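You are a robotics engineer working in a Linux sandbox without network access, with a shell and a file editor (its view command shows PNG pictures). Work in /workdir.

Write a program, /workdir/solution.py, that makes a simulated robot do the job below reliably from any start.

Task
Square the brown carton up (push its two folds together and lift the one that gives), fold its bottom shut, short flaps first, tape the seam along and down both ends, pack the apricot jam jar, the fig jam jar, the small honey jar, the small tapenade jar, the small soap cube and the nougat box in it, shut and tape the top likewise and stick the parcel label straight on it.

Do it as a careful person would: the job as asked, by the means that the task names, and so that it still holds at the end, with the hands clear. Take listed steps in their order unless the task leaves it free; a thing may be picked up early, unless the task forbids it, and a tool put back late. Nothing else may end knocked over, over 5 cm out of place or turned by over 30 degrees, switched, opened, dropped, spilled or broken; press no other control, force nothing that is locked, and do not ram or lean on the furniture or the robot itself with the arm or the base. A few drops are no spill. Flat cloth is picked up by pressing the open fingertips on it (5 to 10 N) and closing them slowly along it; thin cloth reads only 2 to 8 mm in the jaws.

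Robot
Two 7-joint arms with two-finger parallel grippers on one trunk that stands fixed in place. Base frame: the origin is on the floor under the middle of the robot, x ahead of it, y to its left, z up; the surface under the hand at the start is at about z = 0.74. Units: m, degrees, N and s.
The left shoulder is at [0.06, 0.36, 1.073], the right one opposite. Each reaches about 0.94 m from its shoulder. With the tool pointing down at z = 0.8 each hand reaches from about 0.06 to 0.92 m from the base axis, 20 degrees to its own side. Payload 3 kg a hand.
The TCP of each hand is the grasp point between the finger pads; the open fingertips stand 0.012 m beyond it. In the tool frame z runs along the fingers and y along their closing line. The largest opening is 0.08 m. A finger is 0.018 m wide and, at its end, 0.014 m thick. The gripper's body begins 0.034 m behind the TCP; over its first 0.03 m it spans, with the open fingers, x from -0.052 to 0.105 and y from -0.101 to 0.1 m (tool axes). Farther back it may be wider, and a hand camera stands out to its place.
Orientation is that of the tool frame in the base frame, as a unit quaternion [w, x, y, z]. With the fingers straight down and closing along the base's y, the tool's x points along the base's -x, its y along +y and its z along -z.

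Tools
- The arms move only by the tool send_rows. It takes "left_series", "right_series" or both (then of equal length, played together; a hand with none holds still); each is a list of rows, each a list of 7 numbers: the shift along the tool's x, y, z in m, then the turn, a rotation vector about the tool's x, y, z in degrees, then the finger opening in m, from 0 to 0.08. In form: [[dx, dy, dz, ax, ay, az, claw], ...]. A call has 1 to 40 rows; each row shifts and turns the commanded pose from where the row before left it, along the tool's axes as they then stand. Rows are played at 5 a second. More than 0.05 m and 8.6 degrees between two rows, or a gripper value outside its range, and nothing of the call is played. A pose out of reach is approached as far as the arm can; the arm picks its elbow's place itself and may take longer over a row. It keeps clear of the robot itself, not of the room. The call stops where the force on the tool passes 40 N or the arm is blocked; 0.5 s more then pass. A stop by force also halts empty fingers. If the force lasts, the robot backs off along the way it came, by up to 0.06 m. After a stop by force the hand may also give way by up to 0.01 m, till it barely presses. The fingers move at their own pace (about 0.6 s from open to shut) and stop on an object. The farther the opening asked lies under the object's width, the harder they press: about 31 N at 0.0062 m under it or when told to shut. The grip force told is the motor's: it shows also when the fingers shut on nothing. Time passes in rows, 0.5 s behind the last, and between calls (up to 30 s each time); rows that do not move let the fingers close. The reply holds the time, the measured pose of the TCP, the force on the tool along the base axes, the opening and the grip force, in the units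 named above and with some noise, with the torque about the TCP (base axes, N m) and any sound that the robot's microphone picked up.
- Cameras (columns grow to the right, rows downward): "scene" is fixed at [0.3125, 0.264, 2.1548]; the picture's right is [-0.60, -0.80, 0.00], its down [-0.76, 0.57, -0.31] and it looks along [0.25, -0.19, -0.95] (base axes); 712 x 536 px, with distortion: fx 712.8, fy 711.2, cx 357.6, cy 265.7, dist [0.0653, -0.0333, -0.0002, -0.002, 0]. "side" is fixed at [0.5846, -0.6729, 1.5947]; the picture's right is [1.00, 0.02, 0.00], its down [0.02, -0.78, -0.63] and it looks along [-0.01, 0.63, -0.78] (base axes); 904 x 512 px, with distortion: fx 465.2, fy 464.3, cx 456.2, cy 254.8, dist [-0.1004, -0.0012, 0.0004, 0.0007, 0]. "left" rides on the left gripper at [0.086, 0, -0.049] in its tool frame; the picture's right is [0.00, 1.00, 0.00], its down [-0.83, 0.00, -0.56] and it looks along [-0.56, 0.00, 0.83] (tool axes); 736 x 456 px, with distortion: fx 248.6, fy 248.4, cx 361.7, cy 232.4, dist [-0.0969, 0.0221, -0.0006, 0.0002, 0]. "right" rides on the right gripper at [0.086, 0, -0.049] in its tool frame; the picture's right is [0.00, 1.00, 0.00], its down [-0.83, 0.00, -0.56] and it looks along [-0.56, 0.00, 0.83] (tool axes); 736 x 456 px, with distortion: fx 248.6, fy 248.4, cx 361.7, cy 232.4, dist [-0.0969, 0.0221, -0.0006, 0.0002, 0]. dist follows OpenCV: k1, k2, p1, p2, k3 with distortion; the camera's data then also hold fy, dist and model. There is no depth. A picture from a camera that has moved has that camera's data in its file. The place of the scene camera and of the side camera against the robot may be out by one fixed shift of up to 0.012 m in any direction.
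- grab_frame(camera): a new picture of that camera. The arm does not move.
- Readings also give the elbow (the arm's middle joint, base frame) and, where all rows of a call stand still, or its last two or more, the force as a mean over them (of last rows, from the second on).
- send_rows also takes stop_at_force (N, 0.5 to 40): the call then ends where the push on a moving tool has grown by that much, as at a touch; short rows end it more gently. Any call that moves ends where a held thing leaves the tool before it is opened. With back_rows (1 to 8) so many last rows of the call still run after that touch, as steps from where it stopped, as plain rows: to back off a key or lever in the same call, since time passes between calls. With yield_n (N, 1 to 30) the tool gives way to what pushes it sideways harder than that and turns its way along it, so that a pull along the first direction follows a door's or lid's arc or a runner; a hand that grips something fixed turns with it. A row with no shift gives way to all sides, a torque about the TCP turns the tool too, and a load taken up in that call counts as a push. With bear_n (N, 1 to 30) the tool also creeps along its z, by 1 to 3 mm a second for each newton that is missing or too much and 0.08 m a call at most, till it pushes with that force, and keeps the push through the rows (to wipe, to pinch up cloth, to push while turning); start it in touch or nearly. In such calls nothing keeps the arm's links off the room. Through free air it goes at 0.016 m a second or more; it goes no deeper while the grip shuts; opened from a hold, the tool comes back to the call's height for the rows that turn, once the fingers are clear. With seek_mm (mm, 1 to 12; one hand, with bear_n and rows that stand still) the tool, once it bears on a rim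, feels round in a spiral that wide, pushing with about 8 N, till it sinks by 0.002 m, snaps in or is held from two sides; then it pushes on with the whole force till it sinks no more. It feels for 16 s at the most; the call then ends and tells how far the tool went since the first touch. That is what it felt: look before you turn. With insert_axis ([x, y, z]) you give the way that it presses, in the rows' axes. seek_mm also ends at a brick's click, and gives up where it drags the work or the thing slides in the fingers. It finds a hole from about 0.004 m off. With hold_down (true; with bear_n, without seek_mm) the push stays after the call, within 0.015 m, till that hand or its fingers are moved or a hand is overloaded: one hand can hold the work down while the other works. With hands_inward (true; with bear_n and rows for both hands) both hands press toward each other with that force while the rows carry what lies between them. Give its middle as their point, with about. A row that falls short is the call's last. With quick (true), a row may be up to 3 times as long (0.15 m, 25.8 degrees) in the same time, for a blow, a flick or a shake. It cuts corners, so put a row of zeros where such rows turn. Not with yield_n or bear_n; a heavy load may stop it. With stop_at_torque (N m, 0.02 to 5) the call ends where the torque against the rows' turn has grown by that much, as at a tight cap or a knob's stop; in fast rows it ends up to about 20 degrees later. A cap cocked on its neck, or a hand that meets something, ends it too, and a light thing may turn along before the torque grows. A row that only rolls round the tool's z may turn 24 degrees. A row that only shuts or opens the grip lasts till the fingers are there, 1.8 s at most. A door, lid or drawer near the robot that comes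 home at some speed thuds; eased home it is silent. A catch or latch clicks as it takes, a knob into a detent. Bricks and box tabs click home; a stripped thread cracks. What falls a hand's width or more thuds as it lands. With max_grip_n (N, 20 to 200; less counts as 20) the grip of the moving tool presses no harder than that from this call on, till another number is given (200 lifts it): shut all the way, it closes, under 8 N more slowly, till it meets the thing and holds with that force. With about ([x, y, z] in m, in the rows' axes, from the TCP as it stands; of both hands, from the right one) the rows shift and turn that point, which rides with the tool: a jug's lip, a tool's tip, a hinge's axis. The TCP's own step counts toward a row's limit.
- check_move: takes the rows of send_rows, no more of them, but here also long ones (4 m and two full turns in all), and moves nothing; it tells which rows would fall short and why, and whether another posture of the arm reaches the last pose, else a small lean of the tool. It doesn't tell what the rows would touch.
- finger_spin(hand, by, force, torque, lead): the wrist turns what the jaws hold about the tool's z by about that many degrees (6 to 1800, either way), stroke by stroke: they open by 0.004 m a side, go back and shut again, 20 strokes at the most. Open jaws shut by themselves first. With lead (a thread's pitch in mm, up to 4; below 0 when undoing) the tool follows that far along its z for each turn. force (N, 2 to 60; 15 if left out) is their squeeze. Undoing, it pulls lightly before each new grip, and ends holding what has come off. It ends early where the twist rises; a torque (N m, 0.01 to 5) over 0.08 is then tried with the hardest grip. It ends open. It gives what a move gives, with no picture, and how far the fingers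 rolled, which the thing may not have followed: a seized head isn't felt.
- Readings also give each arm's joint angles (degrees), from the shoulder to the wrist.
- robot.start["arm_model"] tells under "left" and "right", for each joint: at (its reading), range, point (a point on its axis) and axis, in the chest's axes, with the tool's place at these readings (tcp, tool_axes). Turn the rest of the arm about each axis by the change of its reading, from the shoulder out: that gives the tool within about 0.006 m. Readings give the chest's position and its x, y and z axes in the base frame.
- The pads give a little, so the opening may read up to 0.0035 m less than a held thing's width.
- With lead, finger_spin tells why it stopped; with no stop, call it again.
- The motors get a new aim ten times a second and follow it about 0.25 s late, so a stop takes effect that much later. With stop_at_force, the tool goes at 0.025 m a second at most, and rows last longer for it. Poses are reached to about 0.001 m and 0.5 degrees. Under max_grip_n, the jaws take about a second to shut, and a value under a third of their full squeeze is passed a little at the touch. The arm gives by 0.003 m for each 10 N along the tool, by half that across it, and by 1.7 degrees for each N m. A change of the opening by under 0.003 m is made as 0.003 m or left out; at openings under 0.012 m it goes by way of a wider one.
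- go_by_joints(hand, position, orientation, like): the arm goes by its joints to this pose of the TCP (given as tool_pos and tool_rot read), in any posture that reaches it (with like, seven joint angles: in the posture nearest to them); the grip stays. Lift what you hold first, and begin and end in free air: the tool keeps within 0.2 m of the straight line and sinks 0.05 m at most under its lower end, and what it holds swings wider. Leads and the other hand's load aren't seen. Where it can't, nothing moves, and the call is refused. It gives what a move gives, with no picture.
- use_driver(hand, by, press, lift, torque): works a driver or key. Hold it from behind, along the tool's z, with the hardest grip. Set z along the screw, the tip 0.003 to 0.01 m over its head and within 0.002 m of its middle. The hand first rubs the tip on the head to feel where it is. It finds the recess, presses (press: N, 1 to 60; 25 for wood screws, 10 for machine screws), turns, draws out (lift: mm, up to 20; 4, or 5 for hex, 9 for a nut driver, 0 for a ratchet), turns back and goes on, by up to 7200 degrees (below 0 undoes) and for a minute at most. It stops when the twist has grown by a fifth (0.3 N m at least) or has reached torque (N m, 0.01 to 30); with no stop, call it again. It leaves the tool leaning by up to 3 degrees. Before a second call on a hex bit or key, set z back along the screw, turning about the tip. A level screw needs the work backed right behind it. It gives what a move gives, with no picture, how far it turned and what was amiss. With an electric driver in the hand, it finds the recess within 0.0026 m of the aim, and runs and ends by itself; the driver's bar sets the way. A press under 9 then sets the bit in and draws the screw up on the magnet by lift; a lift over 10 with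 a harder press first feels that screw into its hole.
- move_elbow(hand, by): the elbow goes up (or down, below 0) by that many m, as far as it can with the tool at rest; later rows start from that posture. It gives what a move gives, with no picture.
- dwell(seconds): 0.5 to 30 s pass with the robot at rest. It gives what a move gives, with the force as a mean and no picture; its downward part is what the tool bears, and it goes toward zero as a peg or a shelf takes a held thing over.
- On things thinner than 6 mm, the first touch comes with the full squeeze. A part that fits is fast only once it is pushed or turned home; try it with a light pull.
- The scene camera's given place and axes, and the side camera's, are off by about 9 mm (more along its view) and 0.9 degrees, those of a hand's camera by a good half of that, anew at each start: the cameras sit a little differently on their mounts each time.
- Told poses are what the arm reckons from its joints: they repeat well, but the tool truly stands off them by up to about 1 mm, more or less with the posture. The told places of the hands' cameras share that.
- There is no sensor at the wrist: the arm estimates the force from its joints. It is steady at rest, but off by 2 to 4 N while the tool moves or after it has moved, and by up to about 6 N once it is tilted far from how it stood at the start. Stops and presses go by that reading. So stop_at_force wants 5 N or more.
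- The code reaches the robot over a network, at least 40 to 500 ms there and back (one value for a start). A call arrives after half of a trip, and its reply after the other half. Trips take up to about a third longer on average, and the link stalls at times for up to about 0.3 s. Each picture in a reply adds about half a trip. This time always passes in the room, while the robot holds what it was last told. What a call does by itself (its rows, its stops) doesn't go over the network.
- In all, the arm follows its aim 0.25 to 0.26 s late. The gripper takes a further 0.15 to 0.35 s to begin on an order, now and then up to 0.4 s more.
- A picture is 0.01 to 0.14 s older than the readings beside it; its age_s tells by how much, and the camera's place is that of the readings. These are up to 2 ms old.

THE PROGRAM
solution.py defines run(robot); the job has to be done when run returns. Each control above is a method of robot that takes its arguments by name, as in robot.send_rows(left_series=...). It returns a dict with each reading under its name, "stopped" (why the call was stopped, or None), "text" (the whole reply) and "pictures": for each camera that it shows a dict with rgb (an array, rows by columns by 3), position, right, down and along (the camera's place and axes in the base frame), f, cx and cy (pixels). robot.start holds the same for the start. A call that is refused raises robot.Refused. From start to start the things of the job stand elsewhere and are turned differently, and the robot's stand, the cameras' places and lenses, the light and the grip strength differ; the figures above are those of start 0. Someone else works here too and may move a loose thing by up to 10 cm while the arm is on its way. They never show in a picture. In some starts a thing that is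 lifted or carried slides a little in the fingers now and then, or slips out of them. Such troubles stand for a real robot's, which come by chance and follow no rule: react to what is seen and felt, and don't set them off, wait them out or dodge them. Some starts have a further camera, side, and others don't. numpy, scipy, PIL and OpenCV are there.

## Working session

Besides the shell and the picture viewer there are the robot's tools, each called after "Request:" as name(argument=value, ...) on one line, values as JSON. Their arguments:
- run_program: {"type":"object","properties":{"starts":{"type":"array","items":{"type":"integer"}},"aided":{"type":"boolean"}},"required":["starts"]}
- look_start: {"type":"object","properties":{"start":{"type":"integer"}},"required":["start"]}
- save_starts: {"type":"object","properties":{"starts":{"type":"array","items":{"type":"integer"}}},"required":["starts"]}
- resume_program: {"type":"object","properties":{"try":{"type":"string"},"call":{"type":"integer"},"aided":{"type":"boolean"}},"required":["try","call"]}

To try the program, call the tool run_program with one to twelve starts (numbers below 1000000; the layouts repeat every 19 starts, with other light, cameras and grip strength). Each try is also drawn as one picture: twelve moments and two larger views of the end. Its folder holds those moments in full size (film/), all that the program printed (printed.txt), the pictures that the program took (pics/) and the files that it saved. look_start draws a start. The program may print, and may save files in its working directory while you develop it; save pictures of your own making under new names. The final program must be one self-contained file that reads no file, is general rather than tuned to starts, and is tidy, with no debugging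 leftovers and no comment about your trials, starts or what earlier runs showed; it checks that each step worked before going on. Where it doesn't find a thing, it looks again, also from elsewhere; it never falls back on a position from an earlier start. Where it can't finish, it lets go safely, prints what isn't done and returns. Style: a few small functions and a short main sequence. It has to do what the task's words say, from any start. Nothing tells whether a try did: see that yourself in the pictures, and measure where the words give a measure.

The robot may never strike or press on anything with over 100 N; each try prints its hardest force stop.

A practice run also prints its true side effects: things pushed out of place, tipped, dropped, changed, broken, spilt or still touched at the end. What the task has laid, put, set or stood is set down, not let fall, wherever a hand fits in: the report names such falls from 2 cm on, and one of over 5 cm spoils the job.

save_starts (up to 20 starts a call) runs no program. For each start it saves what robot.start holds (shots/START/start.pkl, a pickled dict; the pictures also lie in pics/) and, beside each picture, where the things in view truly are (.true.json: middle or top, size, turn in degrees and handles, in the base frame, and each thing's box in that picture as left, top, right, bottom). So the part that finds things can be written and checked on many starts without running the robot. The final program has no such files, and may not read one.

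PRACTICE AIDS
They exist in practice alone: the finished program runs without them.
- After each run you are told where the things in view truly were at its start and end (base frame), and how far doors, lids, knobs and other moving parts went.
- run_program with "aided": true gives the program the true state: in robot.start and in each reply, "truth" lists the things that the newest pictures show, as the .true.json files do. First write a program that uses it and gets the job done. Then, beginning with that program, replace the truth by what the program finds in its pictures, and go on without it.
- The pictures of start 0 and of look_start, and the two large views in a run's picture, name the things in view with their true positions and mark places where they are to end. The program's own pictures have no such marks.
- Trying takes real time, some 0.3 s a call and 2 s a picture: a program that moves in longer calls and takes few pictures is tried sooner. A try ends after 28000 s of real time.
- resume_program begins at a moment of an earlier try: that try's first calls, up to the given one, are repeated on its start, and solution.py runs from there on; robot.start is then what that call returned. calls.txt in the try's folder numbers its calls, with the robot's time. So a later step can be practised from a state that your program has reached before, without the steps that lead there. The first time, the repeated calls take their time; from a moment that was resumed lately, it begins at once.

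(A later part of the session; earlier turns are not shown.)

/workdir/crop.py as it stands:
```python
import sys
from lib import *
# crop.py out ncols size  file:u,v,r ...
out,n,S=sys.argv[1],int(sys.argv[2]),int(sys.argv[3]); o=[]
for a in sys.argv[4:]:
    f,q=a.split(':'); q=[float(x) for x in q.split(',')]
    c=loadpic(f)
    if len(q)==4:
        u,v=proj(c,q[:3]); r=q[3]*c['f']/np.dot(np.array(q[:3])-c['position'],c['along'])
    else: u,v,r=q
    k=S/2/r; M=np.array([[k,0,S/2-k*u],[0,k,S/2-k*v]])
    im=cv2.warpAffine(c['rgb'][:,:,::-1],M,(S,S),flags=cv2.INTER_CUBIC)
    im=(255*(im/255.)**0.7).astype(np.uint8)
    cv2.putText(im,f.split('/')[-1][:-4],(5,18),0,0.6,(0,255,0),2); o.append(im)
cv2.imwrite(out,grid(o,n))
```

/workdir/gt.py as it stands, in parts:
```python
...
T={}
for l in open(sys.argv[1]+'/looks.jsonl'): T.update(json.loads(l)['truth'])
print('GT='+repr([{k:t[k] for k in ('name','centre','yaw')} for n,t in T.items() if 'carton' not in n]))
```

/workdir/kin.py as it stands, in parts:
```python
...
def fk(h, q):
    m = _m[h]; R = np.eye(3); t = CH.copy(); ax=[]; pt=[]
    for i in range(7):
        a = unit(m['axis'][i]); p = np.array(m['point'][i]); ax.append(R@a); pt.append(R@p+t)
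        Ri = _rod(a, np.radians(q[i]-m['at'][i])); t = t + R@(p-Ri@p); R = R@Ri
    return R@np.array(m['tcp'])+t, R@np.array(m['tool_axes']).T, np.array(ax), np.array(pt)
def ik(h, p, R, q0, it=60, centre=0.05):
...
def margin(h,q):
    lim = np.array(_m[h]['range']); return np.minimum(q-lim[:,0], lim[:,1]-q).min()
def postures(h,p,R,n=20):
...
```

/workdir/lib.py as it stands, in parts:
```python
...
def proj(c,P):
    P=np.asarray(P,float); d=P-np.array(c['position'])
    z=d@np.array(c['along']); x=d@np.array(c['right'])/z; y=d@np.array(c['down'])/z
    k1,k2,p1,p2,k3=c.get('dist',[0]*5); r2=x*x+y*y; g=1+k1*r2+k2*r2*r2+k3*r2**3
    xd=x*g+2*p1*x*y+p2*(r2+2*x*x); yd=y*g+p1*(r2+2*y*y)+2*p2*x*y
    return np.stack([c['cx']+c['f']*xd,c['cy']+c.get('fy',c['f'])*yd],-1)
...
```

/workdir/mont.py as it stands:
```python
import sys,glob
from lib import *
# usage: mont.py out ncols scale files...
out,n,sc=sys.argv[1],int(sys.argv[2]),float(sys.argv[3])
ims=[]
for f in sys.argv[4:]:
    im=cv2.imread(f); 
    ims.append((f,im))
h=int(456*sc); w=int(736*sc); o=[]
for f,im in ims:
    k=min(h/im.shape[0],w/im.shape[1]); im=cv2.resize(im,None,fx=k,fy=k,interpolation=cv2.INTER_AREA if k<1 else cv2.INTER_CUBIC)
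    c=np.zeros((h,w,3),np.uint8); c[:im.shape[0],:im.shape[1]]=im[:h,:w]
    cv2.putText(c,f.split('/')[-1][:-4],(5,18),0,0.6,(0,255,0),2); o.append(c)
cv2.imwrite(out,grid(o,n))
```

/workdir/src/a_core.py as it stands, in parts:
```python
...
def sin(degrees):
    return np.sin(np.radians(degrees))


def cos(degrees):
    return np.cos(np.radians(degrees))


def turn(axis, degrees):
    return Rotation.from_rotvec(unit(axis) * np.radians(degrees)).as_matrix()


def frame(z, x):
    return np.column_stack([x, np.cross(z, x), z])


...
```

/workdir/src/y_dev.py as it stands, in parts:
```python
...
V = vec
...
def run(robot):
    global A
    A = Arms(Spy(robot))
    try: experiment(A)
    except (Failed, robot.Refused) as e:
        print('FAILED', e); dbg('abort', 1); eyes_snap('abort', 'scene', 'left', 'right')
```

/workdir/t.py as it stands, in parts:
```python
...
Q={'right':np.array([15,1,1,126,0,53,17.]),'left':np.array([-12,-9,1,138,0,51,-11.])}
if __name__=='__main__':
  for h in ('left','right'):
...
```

View /workdir/v/m.png

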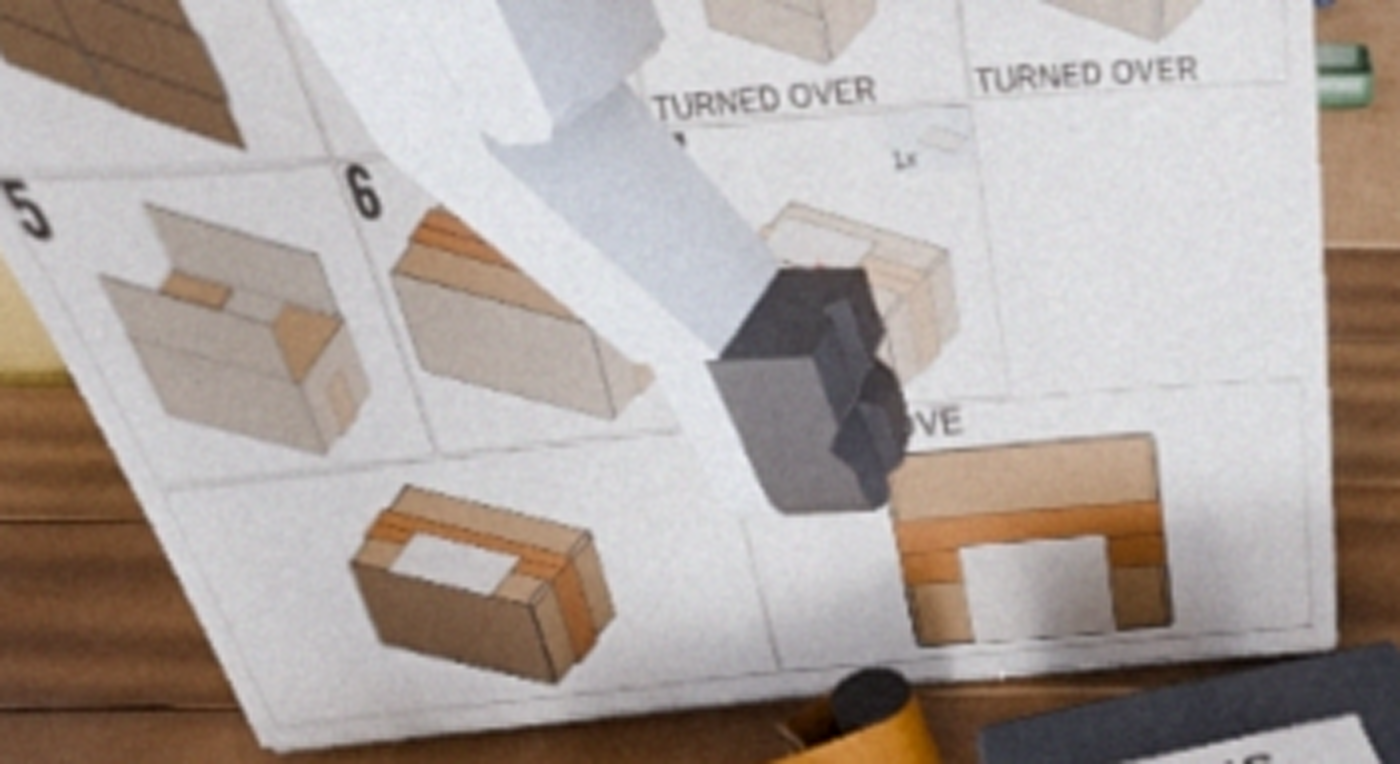

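```bash
cd /workdir && cat > t1.py <<'E'
import kin, builtins
from kin import *
kin.print=lambda *a,**k:None
print=builtins.print
def pitched(ahead,deg,s=1,beta=0):
    d=np.radians(deg); R=frame(ahead*np.cos(d)-Z*np.sin(d), s*np.cross(ahead,Z))
    return R@turn(Y,beta)
def best(h,p,R):
    o=postures(h,p,R,8); o=sorted(o,key=lambda q:-margin(h,q))[:2]
    return ' | '.join('%s m%.0f ez%.2f'%(q.round().astype(int).tolist(),margin(h,q),fk(h,q)[3][3][2]) for q in o)
for s in (1,-1):
  for beta in (-30,0,30):
    print('s',s,'beta',beta, 'z', pitched(X,33,s,beta)[:,2].round(2))
    for x,y,yaw in ((0.6,-0.363,4),(0.598,-0.456,-10),(0.653,-0.568,17)):
        a=turn(Z,yaw)@X; R=pitched(a,33,s,beta); p=V(x,y,0.8175)-0.019*a-0.06*R[:,2]
        print('  ',x,y,best('right',p,R))
    R=pitched(X,50,s,beta); print('   lay',best('right',V(0.53,-0.02,0.87),R))
E
time python t1.py
```

```text
s 1 beta -30 z [ 0.73  0.5  -0.47]
   0.6 -0.363 [-93, 68, 75, 135, 122, -3, 81] m30 ez1.17 | [86, -68, -123, 152, -36, -18, -135] m15 ez1.15
   0.598 -0.456 [-100, 59, 72, 137, 129, 7, 82] m35 ez1.22 | [79, -68, -122, 154, -24, -25, -142] m8 ez1.15
   0.653 -0.568 [-102, 75, 67, 117, -8, 36, -170] m24 ez1.12 | [76, -79, -111, 116, -15, 37, -165] m20 ez1.10
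   lay [-43, 62, 70, 130, -141, 31, 26] m23 ez1.19
s 1 beta 0 z [ 0.84  0.   -0.54]
   0.6 -0.363 
   0.598 -0.456 
   0.653 -0.568 [-95, 63, 72, 120, 115, -5, 81] m28 ez1.19 | [-102, 74, 58, 122, -109, -2, -74] m25 ez1.12
   lay [30, 20, 6, 128, -96, 24, 34] m46 ez1.34 | [-83, -40, 119, 137, -28, -8, -10] m25 ez1.29
s 1 beta 30 z [ 0.73 -0.5  -0.47]
   0.6 -0.363 [15, 14, -2, 149, -128, 50, 57] m25 ez1.36 | [117, -40, -111, 153, -138, 76, 34] m21 ez1.30
   0.598 -0.456 [12, 16, -8, 146, -121, 49, 55] m28 ez1.36 | [80, 67, -57, 154, 27, -26, -41] m7 ez1.16
   0.653 -0.568 
   lay [41, 27, 7, 118, -66, 59, 16] m56 ez1.32 | [68, 28, -23, 119, -54, 49, 11] m55 ez1.32
s -1 beta -30 z [ 0.73 -0.5  -0.47]
   0.6 -0.363 [49, 17, -35, 148, -127, 43, -117] m26 ez1.35
   0.598 -0.456 [44, 20, -39, 145, -119, 41, -119] m29 ez1.35
   0.653 -0.568 
   lay [26, 29, 23, 117, -72, 65, -162] m47 ez1.31
s -1 beta 0 z [ 0.84  0.   -0.54]
   0.6 -0.363 
   0.598 -0.456 
   0.653 -0.568 [-37, 23, 7, 130, 112, 40, -61] m44 ez1.33 | [79, -69, -110, 139, 22, -15, -12] m18 ez1.16
   lay [34, 20, 2, 128, -96, 23, -146] m46 ez1.34 | [108, 53, -57, 128, 83, 5, 78] m38 ez1.23
s -1 beta 30 z [ 0.73  0.5  -0.47]
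   0.6 -0.363 [-8, 16, -9, 146, 115, 55, -52] m28 ez1.35 | [86, -76, -119, 128, -157, -7, -195] m7 ez1.11
   0.598 -0.456 [-10, 16, -14, 147, 122, 54, -52] m27 ez1.36 | [74, -78, -118, 130, -159, -1, -193] m5 ez1.10
   0.653 -0.568 [-29, 36, -13, 111, 78, 73, -37] m63 ez1.28
   lay [97, 37, -56, 129, 143, 28, 0] m21 ez1.30 | [-38, 54, 66, 129, -144, 25, -144] m20 ez1.23
real	0m9.260s
user	0m8.764s
sys	0m0.157s
```

```bash
cd /workdir && cat > t1.py <<'E'
import kin, builtins
from kin import *
kin.print=lambda *a,**k:None
print=builtins.print
def pitched(ahead,deg,s=1,beta=0):
    d=np.radians(deg); R=frame(ahead*np.cos(d)-Z*np.sin(d), s*np.cross(ahead,Z))
    return R@turn(Y,beta)
def best(h,p,R):
    o=postures(h,p,R,10); o=[q for q in o if fk(h,q)[3][3][2]>1.2]; o=sorted(o,key=lambda q:-margin(h,q))[:2]
    return ' | '.join('%s m%.0f'%(q.round().astype(int).tolist(),margin(h,q)) for q in o)
for s,beta in ((1,-15),(1,0),(1,15),(1,30),(-1,0),(-1,15),(-1,30),(-1,45)):
    print('s',s,'beta',beta, 'z', pitched(X,45,s,beta)[:,2].round(2))
    for x,y,yaw in ((0.59,-0.363,4),(0.59,-0.456,-15),(0.653,-0.568,17),(0.6,-0.55,-15),(0.715,-0.356,-17)):
        a=turn(Z,yaw)@X; R=pitched(a,45,s,beta); p=V(x,y,0.8175)-0.019*a-0.06*R[:,2]
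        print('  ',x,y,best('right',p,R))
    for y in (-0.11,0.0):
        R=pitched(X,50,s,beta); print('   lay',best('right',V(0.52,y,0.87),R))
E
time python t1.py
```

```text
s 1 beta -15 z [ 0.68  0.26 -0.68]
   0.59 -0.363 [84, 63, -80, 154, 136, 72, -188] m20 | [-75, 29, 66, 139, 148, 10, 92] m16
   0.59 -0.456 
   0.653 -0.568 [30, 60, -72, 122, 110, 89, -207] m2
   0.6 -0.55 [59, 63, -78, 147, 135, 70, -187] m22 | [88, -47, -118, 152, 5, -29, -137] m4
   0.715 -0.356 [-72, 58, 66, 127, -140, 30, 16] m24
   lay [123, -59, -104, 142, -133, 44, 18] m31 | [-51, 45, 71, 140, -133, 34, 29] m31
   lay [-14, 31, 49, 128, -123, 27, 43] m41 | [112, 56, -64, 126, 125, 19, -140] m39
s 1 beta 0 z [ 0.71  0.   -0.71]
   0.59 -0.363 [83, -62, -106, 150, -144, 37, -5] m20 | [-95, 58, 74, 149, -145, 34, -1] m19
   0.59 -0.456 [80, -53, -105, 150, -142, 42, 12] m22 | [-96, 44, 74, 148, -143, 37, 20] m21
   0.653 -0.568 [90, -49, -127, 135, -38, -8, -123] m25 | [-86, 57, 69, 112, 127, -17, 76] m16
   0.6 -0.55 [-106, 55, 71, 141, -143, 31, 1] m21
   0.715 -0.356 [-32, 28, 33, 125, -126, 26, 38] m38 | [47, 38, -41, 138, 4, -26, -56] m7
   lay [12, 14, 14, 137, -112, 21, 42] m37 | [130, -53, -102, 142, -121, 60, 20] m32
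   lay [33, 21, 5, 127, -93, 25, 33] m47 | [-80, -40, 120, 136, -20, -6, -15] m27
s 1 beta 15 z [ 0.68 -0.26 -0.68]
   0.59 -0.363 [97, -42, -103, 152, -139, 49, 17] m22 | [-33, 11, 33, 147, -143, 27, 49] m21
   0.59 -0.456 [-11, 10, 5, 145, -128, 28, 48] m29 | [95, -38, -105, 150, -129, 55, 23] m24
   0.653 -0.568 [-47, 24, 26, 124, 146, 12, 88] m18 | [104, -44, -127, 142, 9, -33, -155] m0
   0.6 -0.55 [84, -45, -107, 145, -137, 49, 12] m27 | [-57, 17, 37, 140, -139, 28, 40] m25
   0.715 -0.356 [16, 25, -10, 123, -97, 28, 30] m51 | [-10, 26, 17, 124, -102, 37, 28] m50
   lay [30, 14, 4, 137, -87, 35, 27] m37 | [90, 26, -59, 138, -70, 15, 21] m36
   lay [39, 23, 6, 124, -75, 42, 22] m50 | [72, 25, -29, 125, -62, 31, 16] m49
s 1 beta 30 z [ 0.61 -0.5  -0.61]
   0.59 -0.363 [13, 11, -4, 147, -117, 38, 39] m27 | [112, -39, -105, 151, -126, 68, 20] m23
   0.59 -0.456 [13, 14, -11, 143, -102, 41, 35] m31 | [-16, 14, 19, 144, -105, 47, 33] m30
   0.653 -0.568 [-94, 53, 66, 134, -152, 37, -7] m12
   0.6 -0.55 [0, 16, -11, 139, -116, 35, 36] m35 | [62, 55, -61, 150, 12, -21, -52] m12
   0.715 -0.356 [23, 30, -11, 118, -78, 44, 19] m56 | [60, 42, -51, 121, -52, 25, 8] m53
   lay [33, 18, 6, 131, -73, 53, 20] m43 | [69, 21, -30, 132, -64, 43, 16] m42
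   lay [42, 28, 8, 116, -64, 61, 16] m58 | [68, 29, -21, 117, -53, 52, 11] m57
s -1 beta 0 z [ 0.71  0.   -0.71]
   0.59 -0.363 [86, 43, -74, 150, 145, 36, -22] m19 | [91, -45, -108, 147, -150, 28, -165] m14
   0.59 -0.456 [87, -39, -107, 148, -144, 34, -155] m20 | [82, 57, -73, 147, 145, 33, 0] m19
   0.653 -0.568 [-49, 24, 25, 127, 96, 21, -46] m47 | [-23, 22, -2, 128, 101, 30, -44] m46
   0.6 -0.55 [59, 44, -70, 142, 142, 34, -20] m22 | [80, -46, -112, 140, -146, 26, -167] m18
   0.715 -0.356 [-11, 24, 11, 123, -127, 18, -133] m37 | [17, 32, -3, 133, 41, -32, 78] m1
   lay [107, 48, -60, 133, 117, 6, 39] m39 | [30, 14, -4, 136, -112, 17, -135] m38
   lay [34, 21, 5, 127, -93, 25, -146] m47 | [112, 57, -60, 128, 80, 8, 85] m34
s -1 beta 15 z [ 0.68  0.26 -0.68]
   0.59 -0.363 [-22, 10, 18, 145, 130, 25, -52] m29 | [3, 9, -7, 146, 129, 28, -48] m28
   0.59 -0.456 [23, 12, -33, 145, 143, 27, -48] m21 | [78, -56, -111, 143, -150, 20, -171] m14
   0.653 -0.568 [-14, 27, -20, 121, 83, 52, -30] m53 | [-50, 27, 19, 122, 70, 38, -27] m52
   0.6 -0.55 [-8, 14, -14, 139, 126, 28, -42] m35 | [77, -56, -117, 131, -146, 7, -180] m18
   0.715 -0.356 [67, 47, -61, 127, 140, 30, -2] m24 | [109, -56, -115, 127, -140, 29, -163] m24
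   lay [-41, 32, 62, 138, -136, 25, -137] m28 | [109, 46, -68, 137, 136, 24, 15] m28
   lay [6, 24, 29, 126, -125, 19, -127] m39 | [107, 50, -59, 124, 128, 13, 31] m36
s -1 beta 30 z [ 0.61  0.5  -0.61]
   0.59 -0.363 [-51, 16, 38, 144, 101, 34, -37] m30 | [1, 13, -14, 145, 105, 45, -34] m29
   0.59 -0.456 [-51, 14, 31, 145, 118, 33, -42] m29 | [3, 12, -23, 146, 119, 42, -35] m28
   0.653 -0.568 [-23, 35, -16, 109, 70, 69, -24] m64
   0.6 -0.55 [-58, 19, 27, 137, 100, 34, -33] m37 | [-6, 18, -25, 138, 105, 48, -30] m36
   0.715 -0.356 [18, 25, -20, 127, 133, 32, -28] m31
   lay [78, 19, -47, 139, 143, 27, -21] m21
   lay [101, 40, -58, 128, 143, 27, 5] m21 | [-34, 52, 65, 128, -144, 27, -141] m20
s -1 beta 45 z [ 0.5   0.71 -0.5 ]
   0.59 -0.363 [-9, 20, -12, 138, 89, 62, -29] m36 | [-45, 21, 24, 138, 82, 51, -28] m36
   0.59 -0.456 [-52, 19, 24, 141, 95, 48, -31] m33 | [-13, 18, -16, 142, 101, 59, -30] m32
   0.653 -0.568 [-32, 45, -10, 93, 60, 85, -18] m54
   0.6 -0.55 [-20, 25, -19, 131, 91, 65, -25] m43 | [-49, 24, 11, 131, 84, 54, -25] m43
   0.715 -0.356 [-43, 32, 35, 124, 110, 30, -33] m50 | [-12, 26, 3, 126, 114, 43, -26] m48
   lay [20, 14, 4, 141, 131, 37, -28] m33 | [-6, 16, 30, 140, 131, 32, -33] m33
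   lay [49, 21, -12, 130, 143, 33, -25] m21
real	0m25.783s
user	0m24.988s
sys	0m0.103s
```

```bash
cd /workdir && cat > t1.py <<'E'
import kin, builtins
from kin import *
print=builtins.print
def pitched(ahead,deg,s=1,beta=0):
    d=np.radians(deg); R=frame(ahead*np.cos(d)-Z*np.sin(d), s*np.cross(ahead,Z))
    return R@turn(Y,beta)
def nat(p,R,q0):
    q,e=ik('right',p,R,q0,100,0.01); return '%s m%.0f e%.0f'%(q.round().astype(int).tolist(),margin('right',q),e*1000)
for pitch in (45,55,65):
  for s in (1,-1):
    print('pitch',pitch,'s',s)
    q0=(0,15,0,140,0,-10,-45+s*90*-1+45)
    for x,y,yaw in ((0.59,-0.363,4),(0.59,-0.456,-15),(0.653,-0.568,17),(0.6,-0.55,-15),(0.715,-0.356,-17)):
        a=turn(Z,yaw)@X; R=pitched(a,pitch,s); p=V(x,y,0.8175)-0.019*a-0.03*R[:,2]
        print('  ',x,y,nat(p,R,q0))
    for y in (-0.05,0.04):
        R=pitched(X,pitch,s); print('   lay',nat(V(0.52,y,0.87),R,(35,20,0,130,-40,20,q0[6])))
E
time python t1.py
```

```text
pitch 45 s 1
   0.59 -0.363 [-18, 28, 14, 157, -2, -33, -100] m0 e100
   0.59 -0.456 [10, 29, -18, 155, 1, -33, -78] m0 e92
   0.653 -0.568 [-82, 52, 45, 125, -68, -9, -94] m24 e0
   0.6 -0.55 [-32, 30, 10, 149, -3, -33, -97] m0 e66
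   0.715 -0.356 [33, 39, -25, 132, 19, -28, -74] m5 e0
   lay [64, 20, -30, 131, -108, 17, 52] m43 e0
   lay [76, 28, -36, 123, -85, 16, 39] m49 e0
pitch 45 s -1
   0.59 -0.363 [-26, 30, 24, 157, 2, -33, 74] m0 e100
   0.59 -0.456 [-4, 28, -2, 155, 8, -33, 92] m0 e95
   0.653 -0.568 [-82, 51, 47, 130, -43, -10, 63] m23 e0
   0.6 -0.55 [-42, 32, 21, 149, 3, -33, 74] m0 e65
   0.715 -0.356 [18, 37, -6, 129, 37, -31, 82] m2 e0
   lay [-35, 99, 93, 141, -164, 128, 119] m0 e348
   lay [115, 64, -61, 124, 75, 8, 96] m23 e0
pitch 55 s 1
   0.59 -0.363 [-11, 21, 8, 154, -4, -30, -94] m3 e0
   0.59 -0.456 [5, 22, -13, 153, 0, -29, -81] m4 e0
   0.653 -0.568 [-80, 46, 48, 128, -49, 1, -106] m34 e0
   0.6 -0.55 [-25, 24, 2, 147, -8, -26, -89] m7 e0
   0.715 -0.356 [30, 34, -23, 130, 20, -13, -80] m20 e0
   lay [68, 21, -37, 132, -81, 7, 25] m40 e0
   lay [68, 26, -28, 124, -62, 13, 13] m46 e0
pitch 55 s -1
   0.59 -0.363 [-24, 23, 23, 154, 8, -30, 73] m3 e0
   0.59 -0.456 [-13, 22, 8, 152, 16, -30, 82] m3 e0
   0.653 -0.568 [-77, 43, 46, 130, -30, -1, 59] m32 e0
   0.6 -0.55 [-39, 25, 20, 147, 8, -26, 73] m7 e0
   0.715 -0.356 [26, 35, -14, 125, 52, -13, 69] m20 e0
   lay [100, 39, -51, 134, 69, -1, 83] m32 e0
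   lay [112, 58, -62, 124, 67, 17, 98] m21 e0
pitch 65 s 1
   0.59 -0.363 [-9, 17, 6, 151, -6, -12, -91] m21 e0
   0.59 -0.456 [0, 17, -9, 150, 3, -12, -85] m21 e0
   0.653 -0.568 [-71, 38, 44, 127, -31, 10, -115] m43 e0
   0.6 -0.55 [-28, 21, 6, 143, -9, -9, -89] m24 e0
   0.715 -0.356 [28, 31, -23, 126, 16, 2, -79] m35 e0
   lay [52, 18, -20, 135, -48, 10, -10] m39 e0
   lay [55, 24, -15, 125, -39, 17, -11] m49 e0
pitch 65 s -1
   0.59 -0.363 [-16, 17, 19, 151, 19, -13, 67] m20 e0
   0.59 -0.456 [-7, 18, 4, 148, 32, -12, 69] m21 e0
   0.653 -0.568 [-66, 35, 40, 128, -17, 8, 55] m41 e0
   0.6 -0.55 [-28, 21, 12, 143, 20, -8, 66] m25 e0
   0.715 -0.356 [41, 36, -33, 122, 49, 7, 76] m40 e0
   lay [102, 38, -58, 134, 57, 13, 90] m29 e0
   lay [108, 52, -62, 122, 59, 26, 100] m19 e0
real	0m2.163s
user	0m1.743s
sys	0m0.131s
```

```bash
cd /workdir && cat > t1.py <<'E'
import kin, builtins
from kin import *
print=builtins.print
def pitched(ahead,deg,s=1,beta=0):
    d=np.radians(deg); R=frame(ahead*np.cos(d)-Z*np.sin(d), s*np.cross(ahead,Z))
    return R@turn(Y,beta)
def nat(p,R,q0):
    q,e=ik('right',p,R,q0,100,0.01); return '%s m%.0f e%.0f'%(q.round().astype(int).tolist(),margin('right',q),e*1000)
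for x,y in ((0.59,-0.36),(0.59,-0.55),(0.74,-0.5)):
  rad=np.degrees(np.arctan2(y+0.36,x-0.06))
  for d in (-18,0,10,20,30,38):
    a=turn(Z,rad+d)@X; o=[]
    for s,b,q0 in ((1,35,(10,15,-5,145,-115,45,45)),(-1,15,(-30,23,0,130,110,40,-55))):
        R=pitched(a,36,s,b); p=V(x,y,0.8175)-0.019*a-0.08*R[:,2]; o.append(nat(p,R,q0))
    print(x,y,d,*o)
for y in (-0.05,0.04):
  for pit in (30,45):
    print('lay',nat(V(0.5,y,0.88),pitched(X,pit,1,35),(35,20,6,125,-70,55,18)),nat(V(0.5,y,0.88),pitched(X,pit,-1,15),(10,22,25,128,-120,22,-130)))
E
time python t1.py
```

```text
0.59 -0.36 -18 [21, 19, 3, 138, -84, 62, 41] m36 e0 [14, 5, -13, 154, 164, 34, -78] m0 e85
0.59 -0.36 0 [18, 12, 1, 149, -109, 54, 47] m25 e0 [-17, 6, 10, 153, 145, 37, -66] m19 e0
0.59 -0.36 10 [15, 10, 0, 153, -125, 50, 51] m21 e0 [-21, 7, 9, 152, 126, 40, -59] m22 e0
0.59 -0.36 20 [11, 8, -2, 155, -143, 47, 56] m19 e0 [-23, 9, 8, 149, 109, 44, -55] m25 e0
0.59 -0.36 30 [6, 7, -2, 157, -162, 45, 62] m2 e0 [-25, 12, 6, 144, 94, 49, -51] m30 e0
0.59 -0.36 38 [-3, 6, 2, 157, -164, 45, 66] m0 e70 [-26, 15, 4, 140, 83, 53, -49] m34 e0
0.59 -0.55 -18 [10, 22, -7, 133, -83, 58, 38] m41 e0 [43, 17, -57, 148, 164, 33, -59] m0 e55
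0.59 -0.55 0 [7, 16, -9, 143, -108, 50, 45] m31 e0 [-25, 9, 0, 148, 144, 35, -63] m20 e0
0.59 -0.55 10 [4, 13, -10, 147, -125, 46, 50] m27 e0 [-30, 11, 0, 146, 126, 39, -57] m28 e0
0.59 -0.55 20 [-1, 11, -10, 150, -143, 44, 56] m21 e0 [-33, 13, -1, 143, 109, 44, -52] m31 e0
0.59 -0.55 30 [-7, 10, -9, 151, -162, 43, 62] m2 e0 [-35, 16, -3, 139, 95, 50, -48] m35 e0
0.59 -0.55 38 [-25, 10, 4, 151, -164, 43, 65] m0 e68 [-36, 19, -4, 134, 85, 55, -46] m40 e0
0.74 -0.5 -18 [12, 36, -6, 109, -80, 56, 26] m63 e0 [45, 41, -53, 124, 160, 27, -30] m4 e0
0.74 -0.5 0 [8, 29, -8, 120, -105, 44, 35] m54 e0 [-15, 25, 0, 123, 139, 27, -54] m25 e0
0.74 -0.5 10 [5, 27, -8, 123, -122, 39, 41] m42 e0 [-23, 26, 5, 122, 120, 31, -47] m44 e0
0.74 -0.5 20 [-3, 26, -4, 125, -140, 35, 48] m24 e0 [-26, 27, 5, 120, 103, 37, -41] m54 e0
0.74 -0.5 30 [-16, 25, 6, 126, -159, 34, 53] m5 e0 [-28, 30, 4, 116, 89, 45, -36] m58 e0
0.74 -0.5 38 [-64, 38, 49, 127, -164, 35, 30] m0 e21 [-29, 33, 2, 111, 80, 51, -34] m63 e0
lay [46, 25, 7, 125, -78, 72, 40] m49 e0 [8, 15, 29, 141, -148, 41, -104] m16 e0
lay [41, 23, 9, 124, -68, 66, 23] m50 e0 [-1, 17, 33, 135, -139, 22, -114] m25 e0
lay [51, 34, 8, 110, -73, 78, 35] m64 e0 [19, 22, 27, 131, -136, 43, -113] m28 e0
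lay [46, 32, 11, 108, -63, 73, 20] m66 e0 [14, 23, 28, 126, -123, 25, -124] m41 e0
real	0m2.035s
user	0m1.775s
sys	0m0.140s
```

```bash
cd /workdir && cat > vd.py <<'E'
"""Offline access to the pictures of a run."""
import json, glob, os
from lib import *
def looks(run):
    pics=[(f,json.load(open(f))['position']) for f in sorted(glob.glob(run+'/pics/*.json')) if 'true' not in f and not os.path.basename(f).startswith('000')]
    out=[]; k=0
    for l in open(run+'/looks.jsonl'):
        d=json.loads(l); j=k
        while j<len(pics) and not (d['cam'] in pics[j][0].split('/')[-1] and np.abs(np.array(pics[j][1])-d['position']).max()<2e-4): j+=1
        if j==len(pics): continue
        k=j+1; d['file']=pics[j][0].replace('.json','.png'); out.append(d)
    return out
if __name__=='__main__':
    import sys,subprocess
    L=looks(sys.argv[1]); tags=sys.argv[4:]
    fs=[d['file'] for d in L if d['tag'] in tags and d['cam']!='scene']
    subprocess.run(['python','mont.py','v/m.png',sys.argv[2],sys.argv[3]]+fs)
E
python vd.py runs/056_start15 4 0.66 flat tube b_open b_short b_swung b_spread held; grep -h "tube\|off" runs/056_start*/log.txt | cut -c1-110
```

```text
#45 ('tube', array([  0.57 ,   0.099, -90.   ]), np.float64(0.57), np.float64(0.09967307559129578)) | th 90  i
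#56 ('b_open', '601,17', 90, 'off', '1,7') | th 87  in 601,17,900 y-90 t90
#62 ('b_short', '601,18', 91, 'off', '0,1') | th 89 LB:53 RB:54 in 601,18,900 y-89 t90
#71 ('b_swung', '616,10', 0, 'off', '6,0') | th 87 LB:53 RB:53 in 616,10,900 y-180 t90
#78 ('b_spread', '616,10', 0, 'off', '0,0') | th 87 BB:-27 FB:-27 LB:53 RB:53 in 616,10,900 y180 t90
#90 ('held', '604,10', 0, 'off', '-12,0') | th 90 BB:90 FB:90 LB:90 RB:90 in 604,10,900 y-180 t90
#132 ('b_taped', '605,12', 1, 'off', '-11,2') | th 89 BB:90 FB:90 LB:90 RB:90 in 605,12,900 y-179 t90
#155 ('t_open', '574,12', -1, 'off', '4,2') | th 89  in 574,12,747 y-1 t90
#161 ('t_long', '574,13', -1, 'off', '0,1') | th 89 BT:-68 FT:-78 in 574,13,747 y-1 t90
#169 ('t_spread', '576,13', -2, 'off', '2,0') | th 89 BT:-68 FT:-78 LT:-50 RT:-50 in 576,13,747 y-2 t90
#252 ('t_packed', '576,13', -2, 'off', '0,0') | th 89 BT:-68 FT:-78 LT:-50 RT:-50 in 576,13,747 y-2 t90
#260 ('t_short', '576,13', -2, 'off', '0,0') | th 89 BT:-68 FT:-78 LT:57 RT:57 in 576,13,747 y-2 t90
#266 ('t_raised', '576,13', -2, 'off', '0,0') | th 89 BT:-24 FT:-28 LT:57 RT:57 in 576,13,747 y-2 t90
#278 ('held', '576,13', -2, 'off', '0,0') | th 89 BT:90 FT:90 LB:90 LT:90 RT:90 in 576,13,747 y-2 t90
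#323 ('t_taped', '576,13', -2, 'off', '0,0') | th 89 BT:90 FT:90 LT:90 RT:90 in 576,13,747 y-2 t90
#44 ('tube', array([  0.571,  -0.168, -90.   ]), np.float64(0.57), np.float64(-0.16775621890237577)) | th 89  
#55 ('b_open', '599,-75', 90, 'off', '-1,5') | th 87  in 599,-75,900 y-90 t90
#61 ('b_short', '599,-75', 90, 'off', '0,0') | th 90 LB:54 RB:53 in 599,-75,900 y-90 t90
#70 ('b_swung', '618,-80', 0, 'off', '8,0') | th 87 LB:54 RB:53 in 618,-80,900 y180 t90
#77 ('b_spread', '618,-79', 0, 'off', '0,1') | th 87 BB:-27 FB:-26 LB:54 RB:53 in 618,-79,900 y180 t90
#89 ('held', '602,-72', 1, 'off', '-16,7') | th 90 BB:90 FB:90 LB:90 RB:90 in 602,-72,900 y-179 t90
#128 ('b_taped', '603,-70', 1, 'off', '-15,9') | th 90 BB:90 FB:90 LB:90 RB:90 in 603,-70,900 y-179 t90
#152 ('t_open', '574,-79', 0, 'off', '4,1') | th 90  in 574,-79,747 y0 t90
#158 ('t_long', '574,-79', 0, 'off', '0,0') | th 90 BT:-77 FT:-76 in 574,-79,747 y0 t90
#166 ('t_spread', '576,-79', 0, 'off', '2,0') | th 90 BT:-77 FT:-76 LT:-51 RT:-50 in 576,-79,747 y0 t90
#248 ('t_packed', '576,-79', 0, 'off', '0,0') | th 90 BT:-77 FT:-76 LT:-51 RT:-50 in 576,-79,747 y0 t90
#255 ('t_short', '576,-79', 0, 'off', '0,0') | th 90 BT:-77 FT:-76 LT:57 RT:57 in 576,-79,747 y0 t90
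#261 ('t_raised', '576,-79', 0, 'off', '0,0') | th 90 BT:-28 FT:-30 LT:57 RT:57 in 576,-79,747 y0 t90
#274 ('held', '576,-79', 0, 'off', '0,0') | th 90 BT:90 FT:90 LB:90 LT:90 RT:90 in 576,-79,747 y0 t90
#315 ('t_taped', '576,-79', 0, 'off', '0,0') | th 90 BT:90 FT:90 LT:90 RT:90 in 576,-79,747 y0 t90
```

View /workdir/v/m.png

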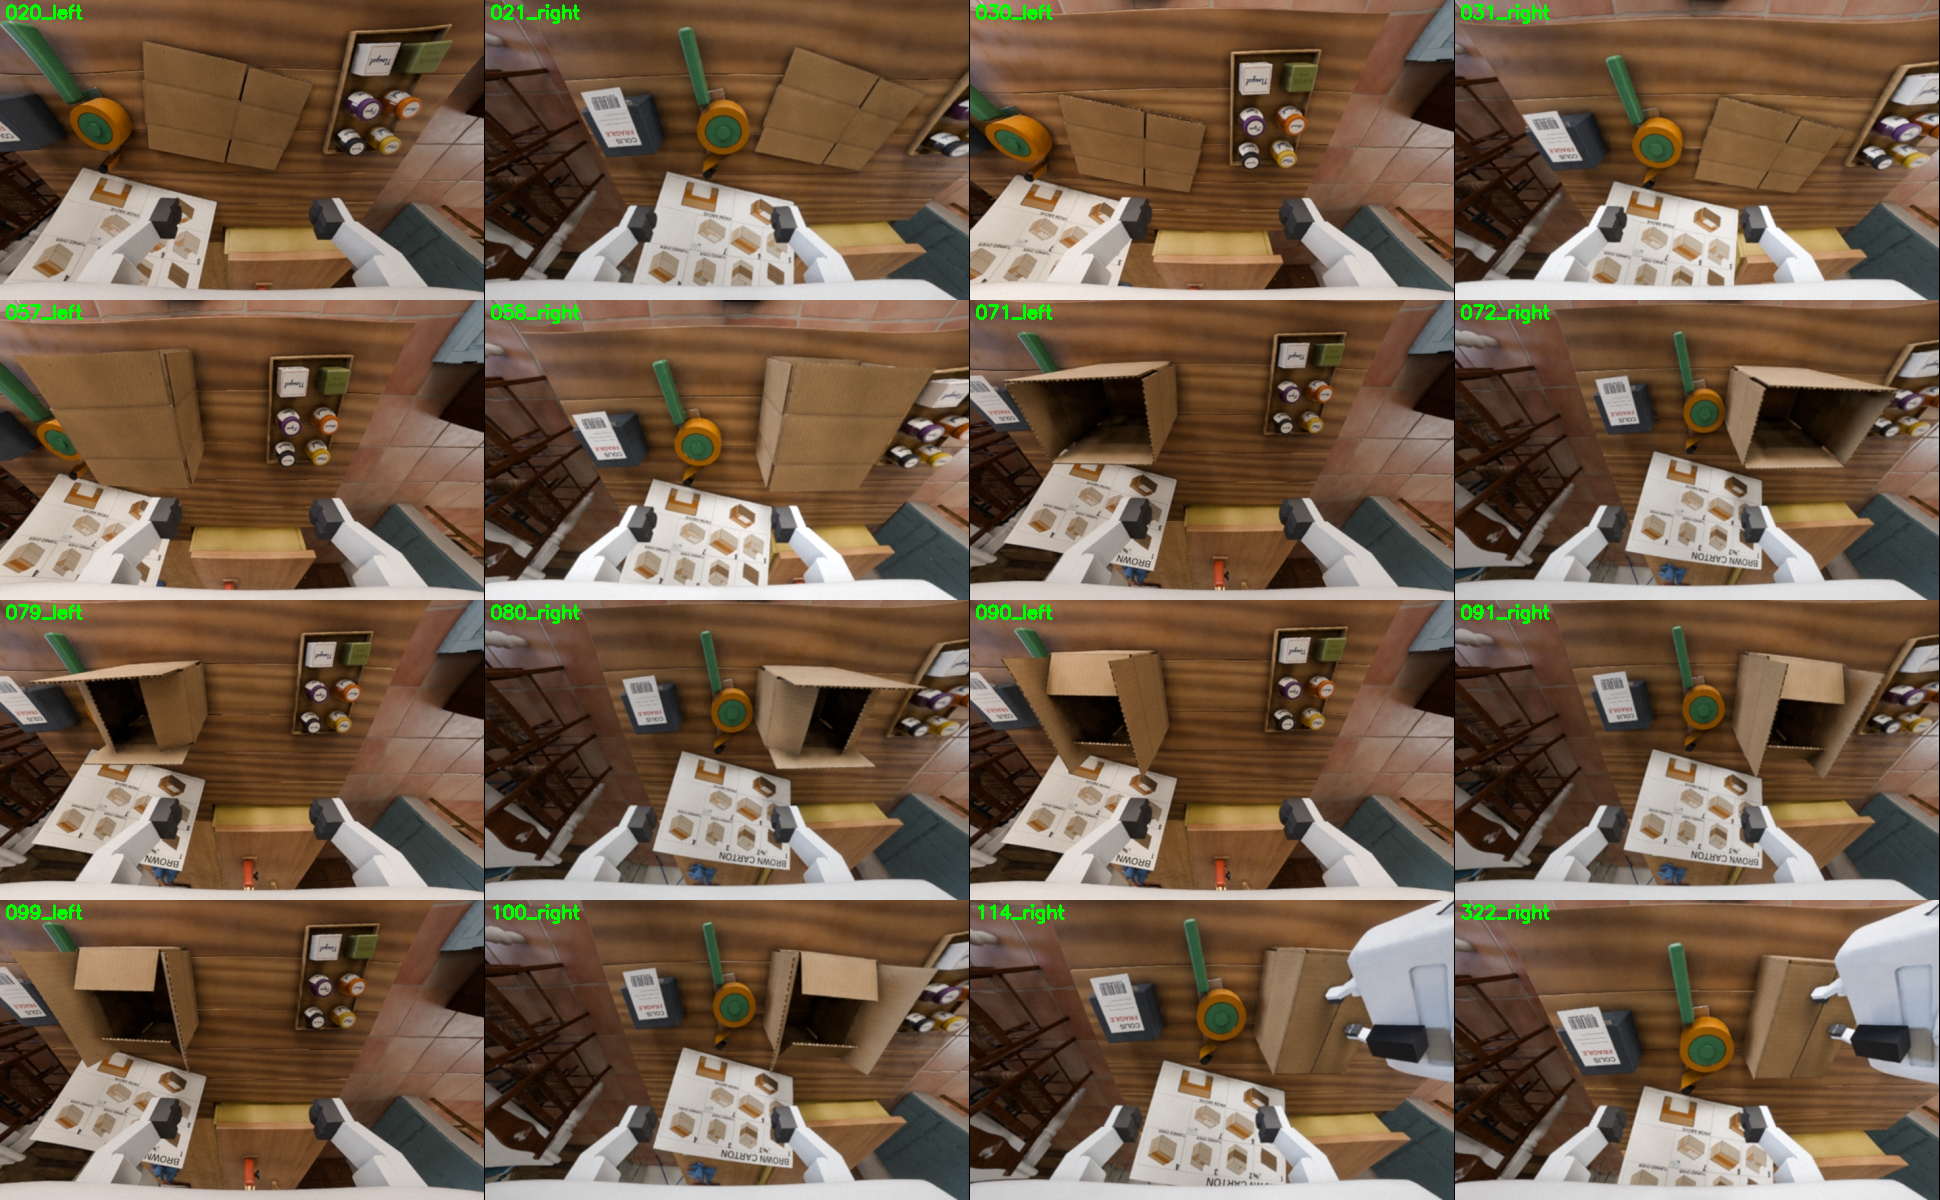

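```bash
cd /workdir && python - <<'E'
from vd import *
import subprocess
L=looks('runs/056_start6')
f=lambda t:[d['file'] for d in L if d['tag']==t and d['cam']!='scene']
fs=f('good_far')[:1]+f('good_near')[0::2]+f('packed')[3:6:2]+f('on_end')+f('t_open')+f('t_spread')+f('t_raised')+f('b_taped')
subprocess.run(['python','mont.py','v/m.png','4','0.66']+fs)
E
```

```text
(no output)
```

View /workdir/v/m.png

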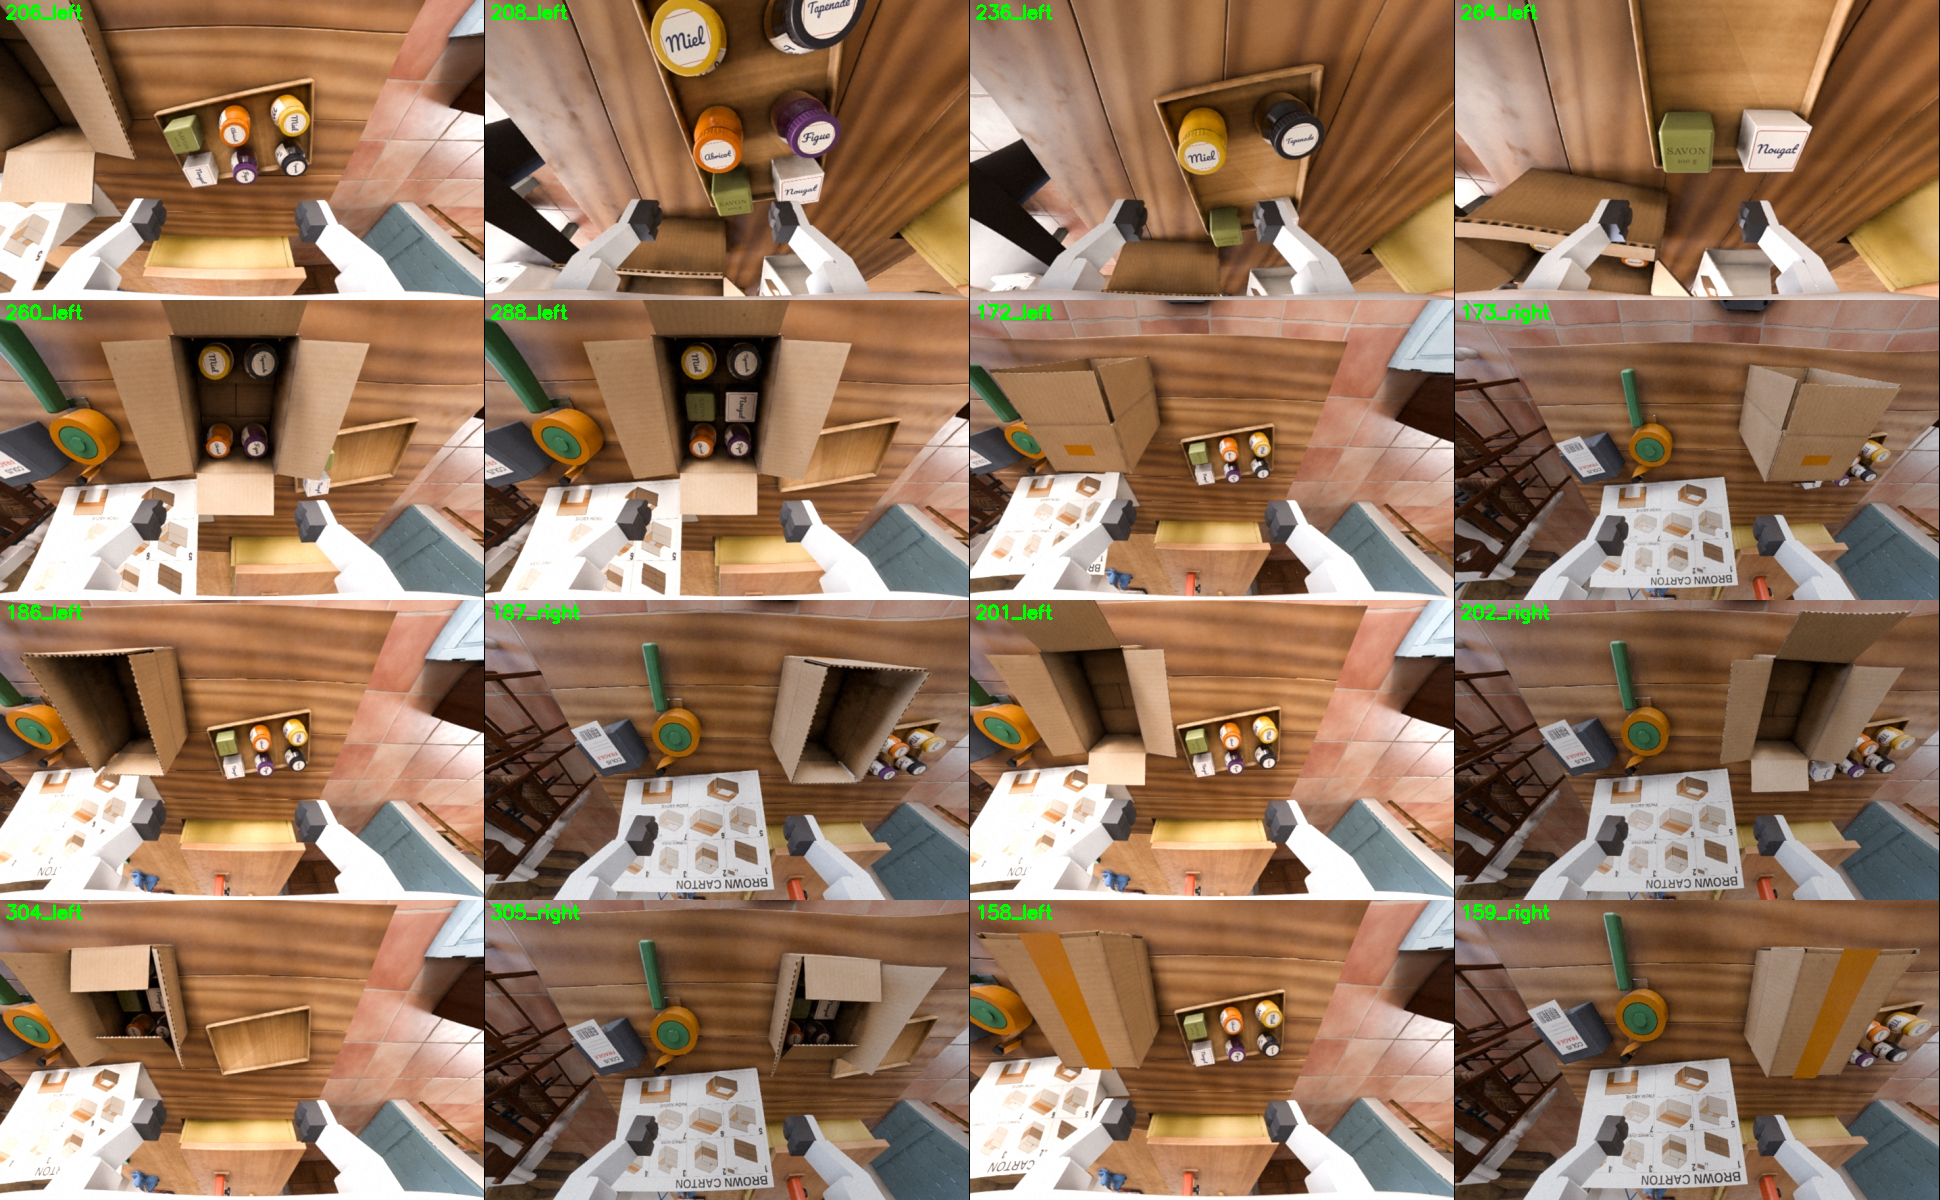

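```bash
cd /workdir && python - <<'E'
from vd import *
import subprocess
o=[]
for r in ('6','15'):
    L=looks('runs/056_start'+r)
    f=lambda t:[d['file'] for d in L if d['tag']==t and d['cam']!='scene']
    y=-0.08 if r=='6' else 0.01
    o+=[x+':0.59,%f,0.946,0.07'%y for x in f('on_end')]+[f('b_taped')[0]+':0.52,%f,0.9,0.07'%y,f('t_taped')[1]+':0.49,%f,0.83,0.07'%y]
subprocess.run(['python','crop.py','v/m.png','4','400']+o)
E
```

```text
(no output)
```

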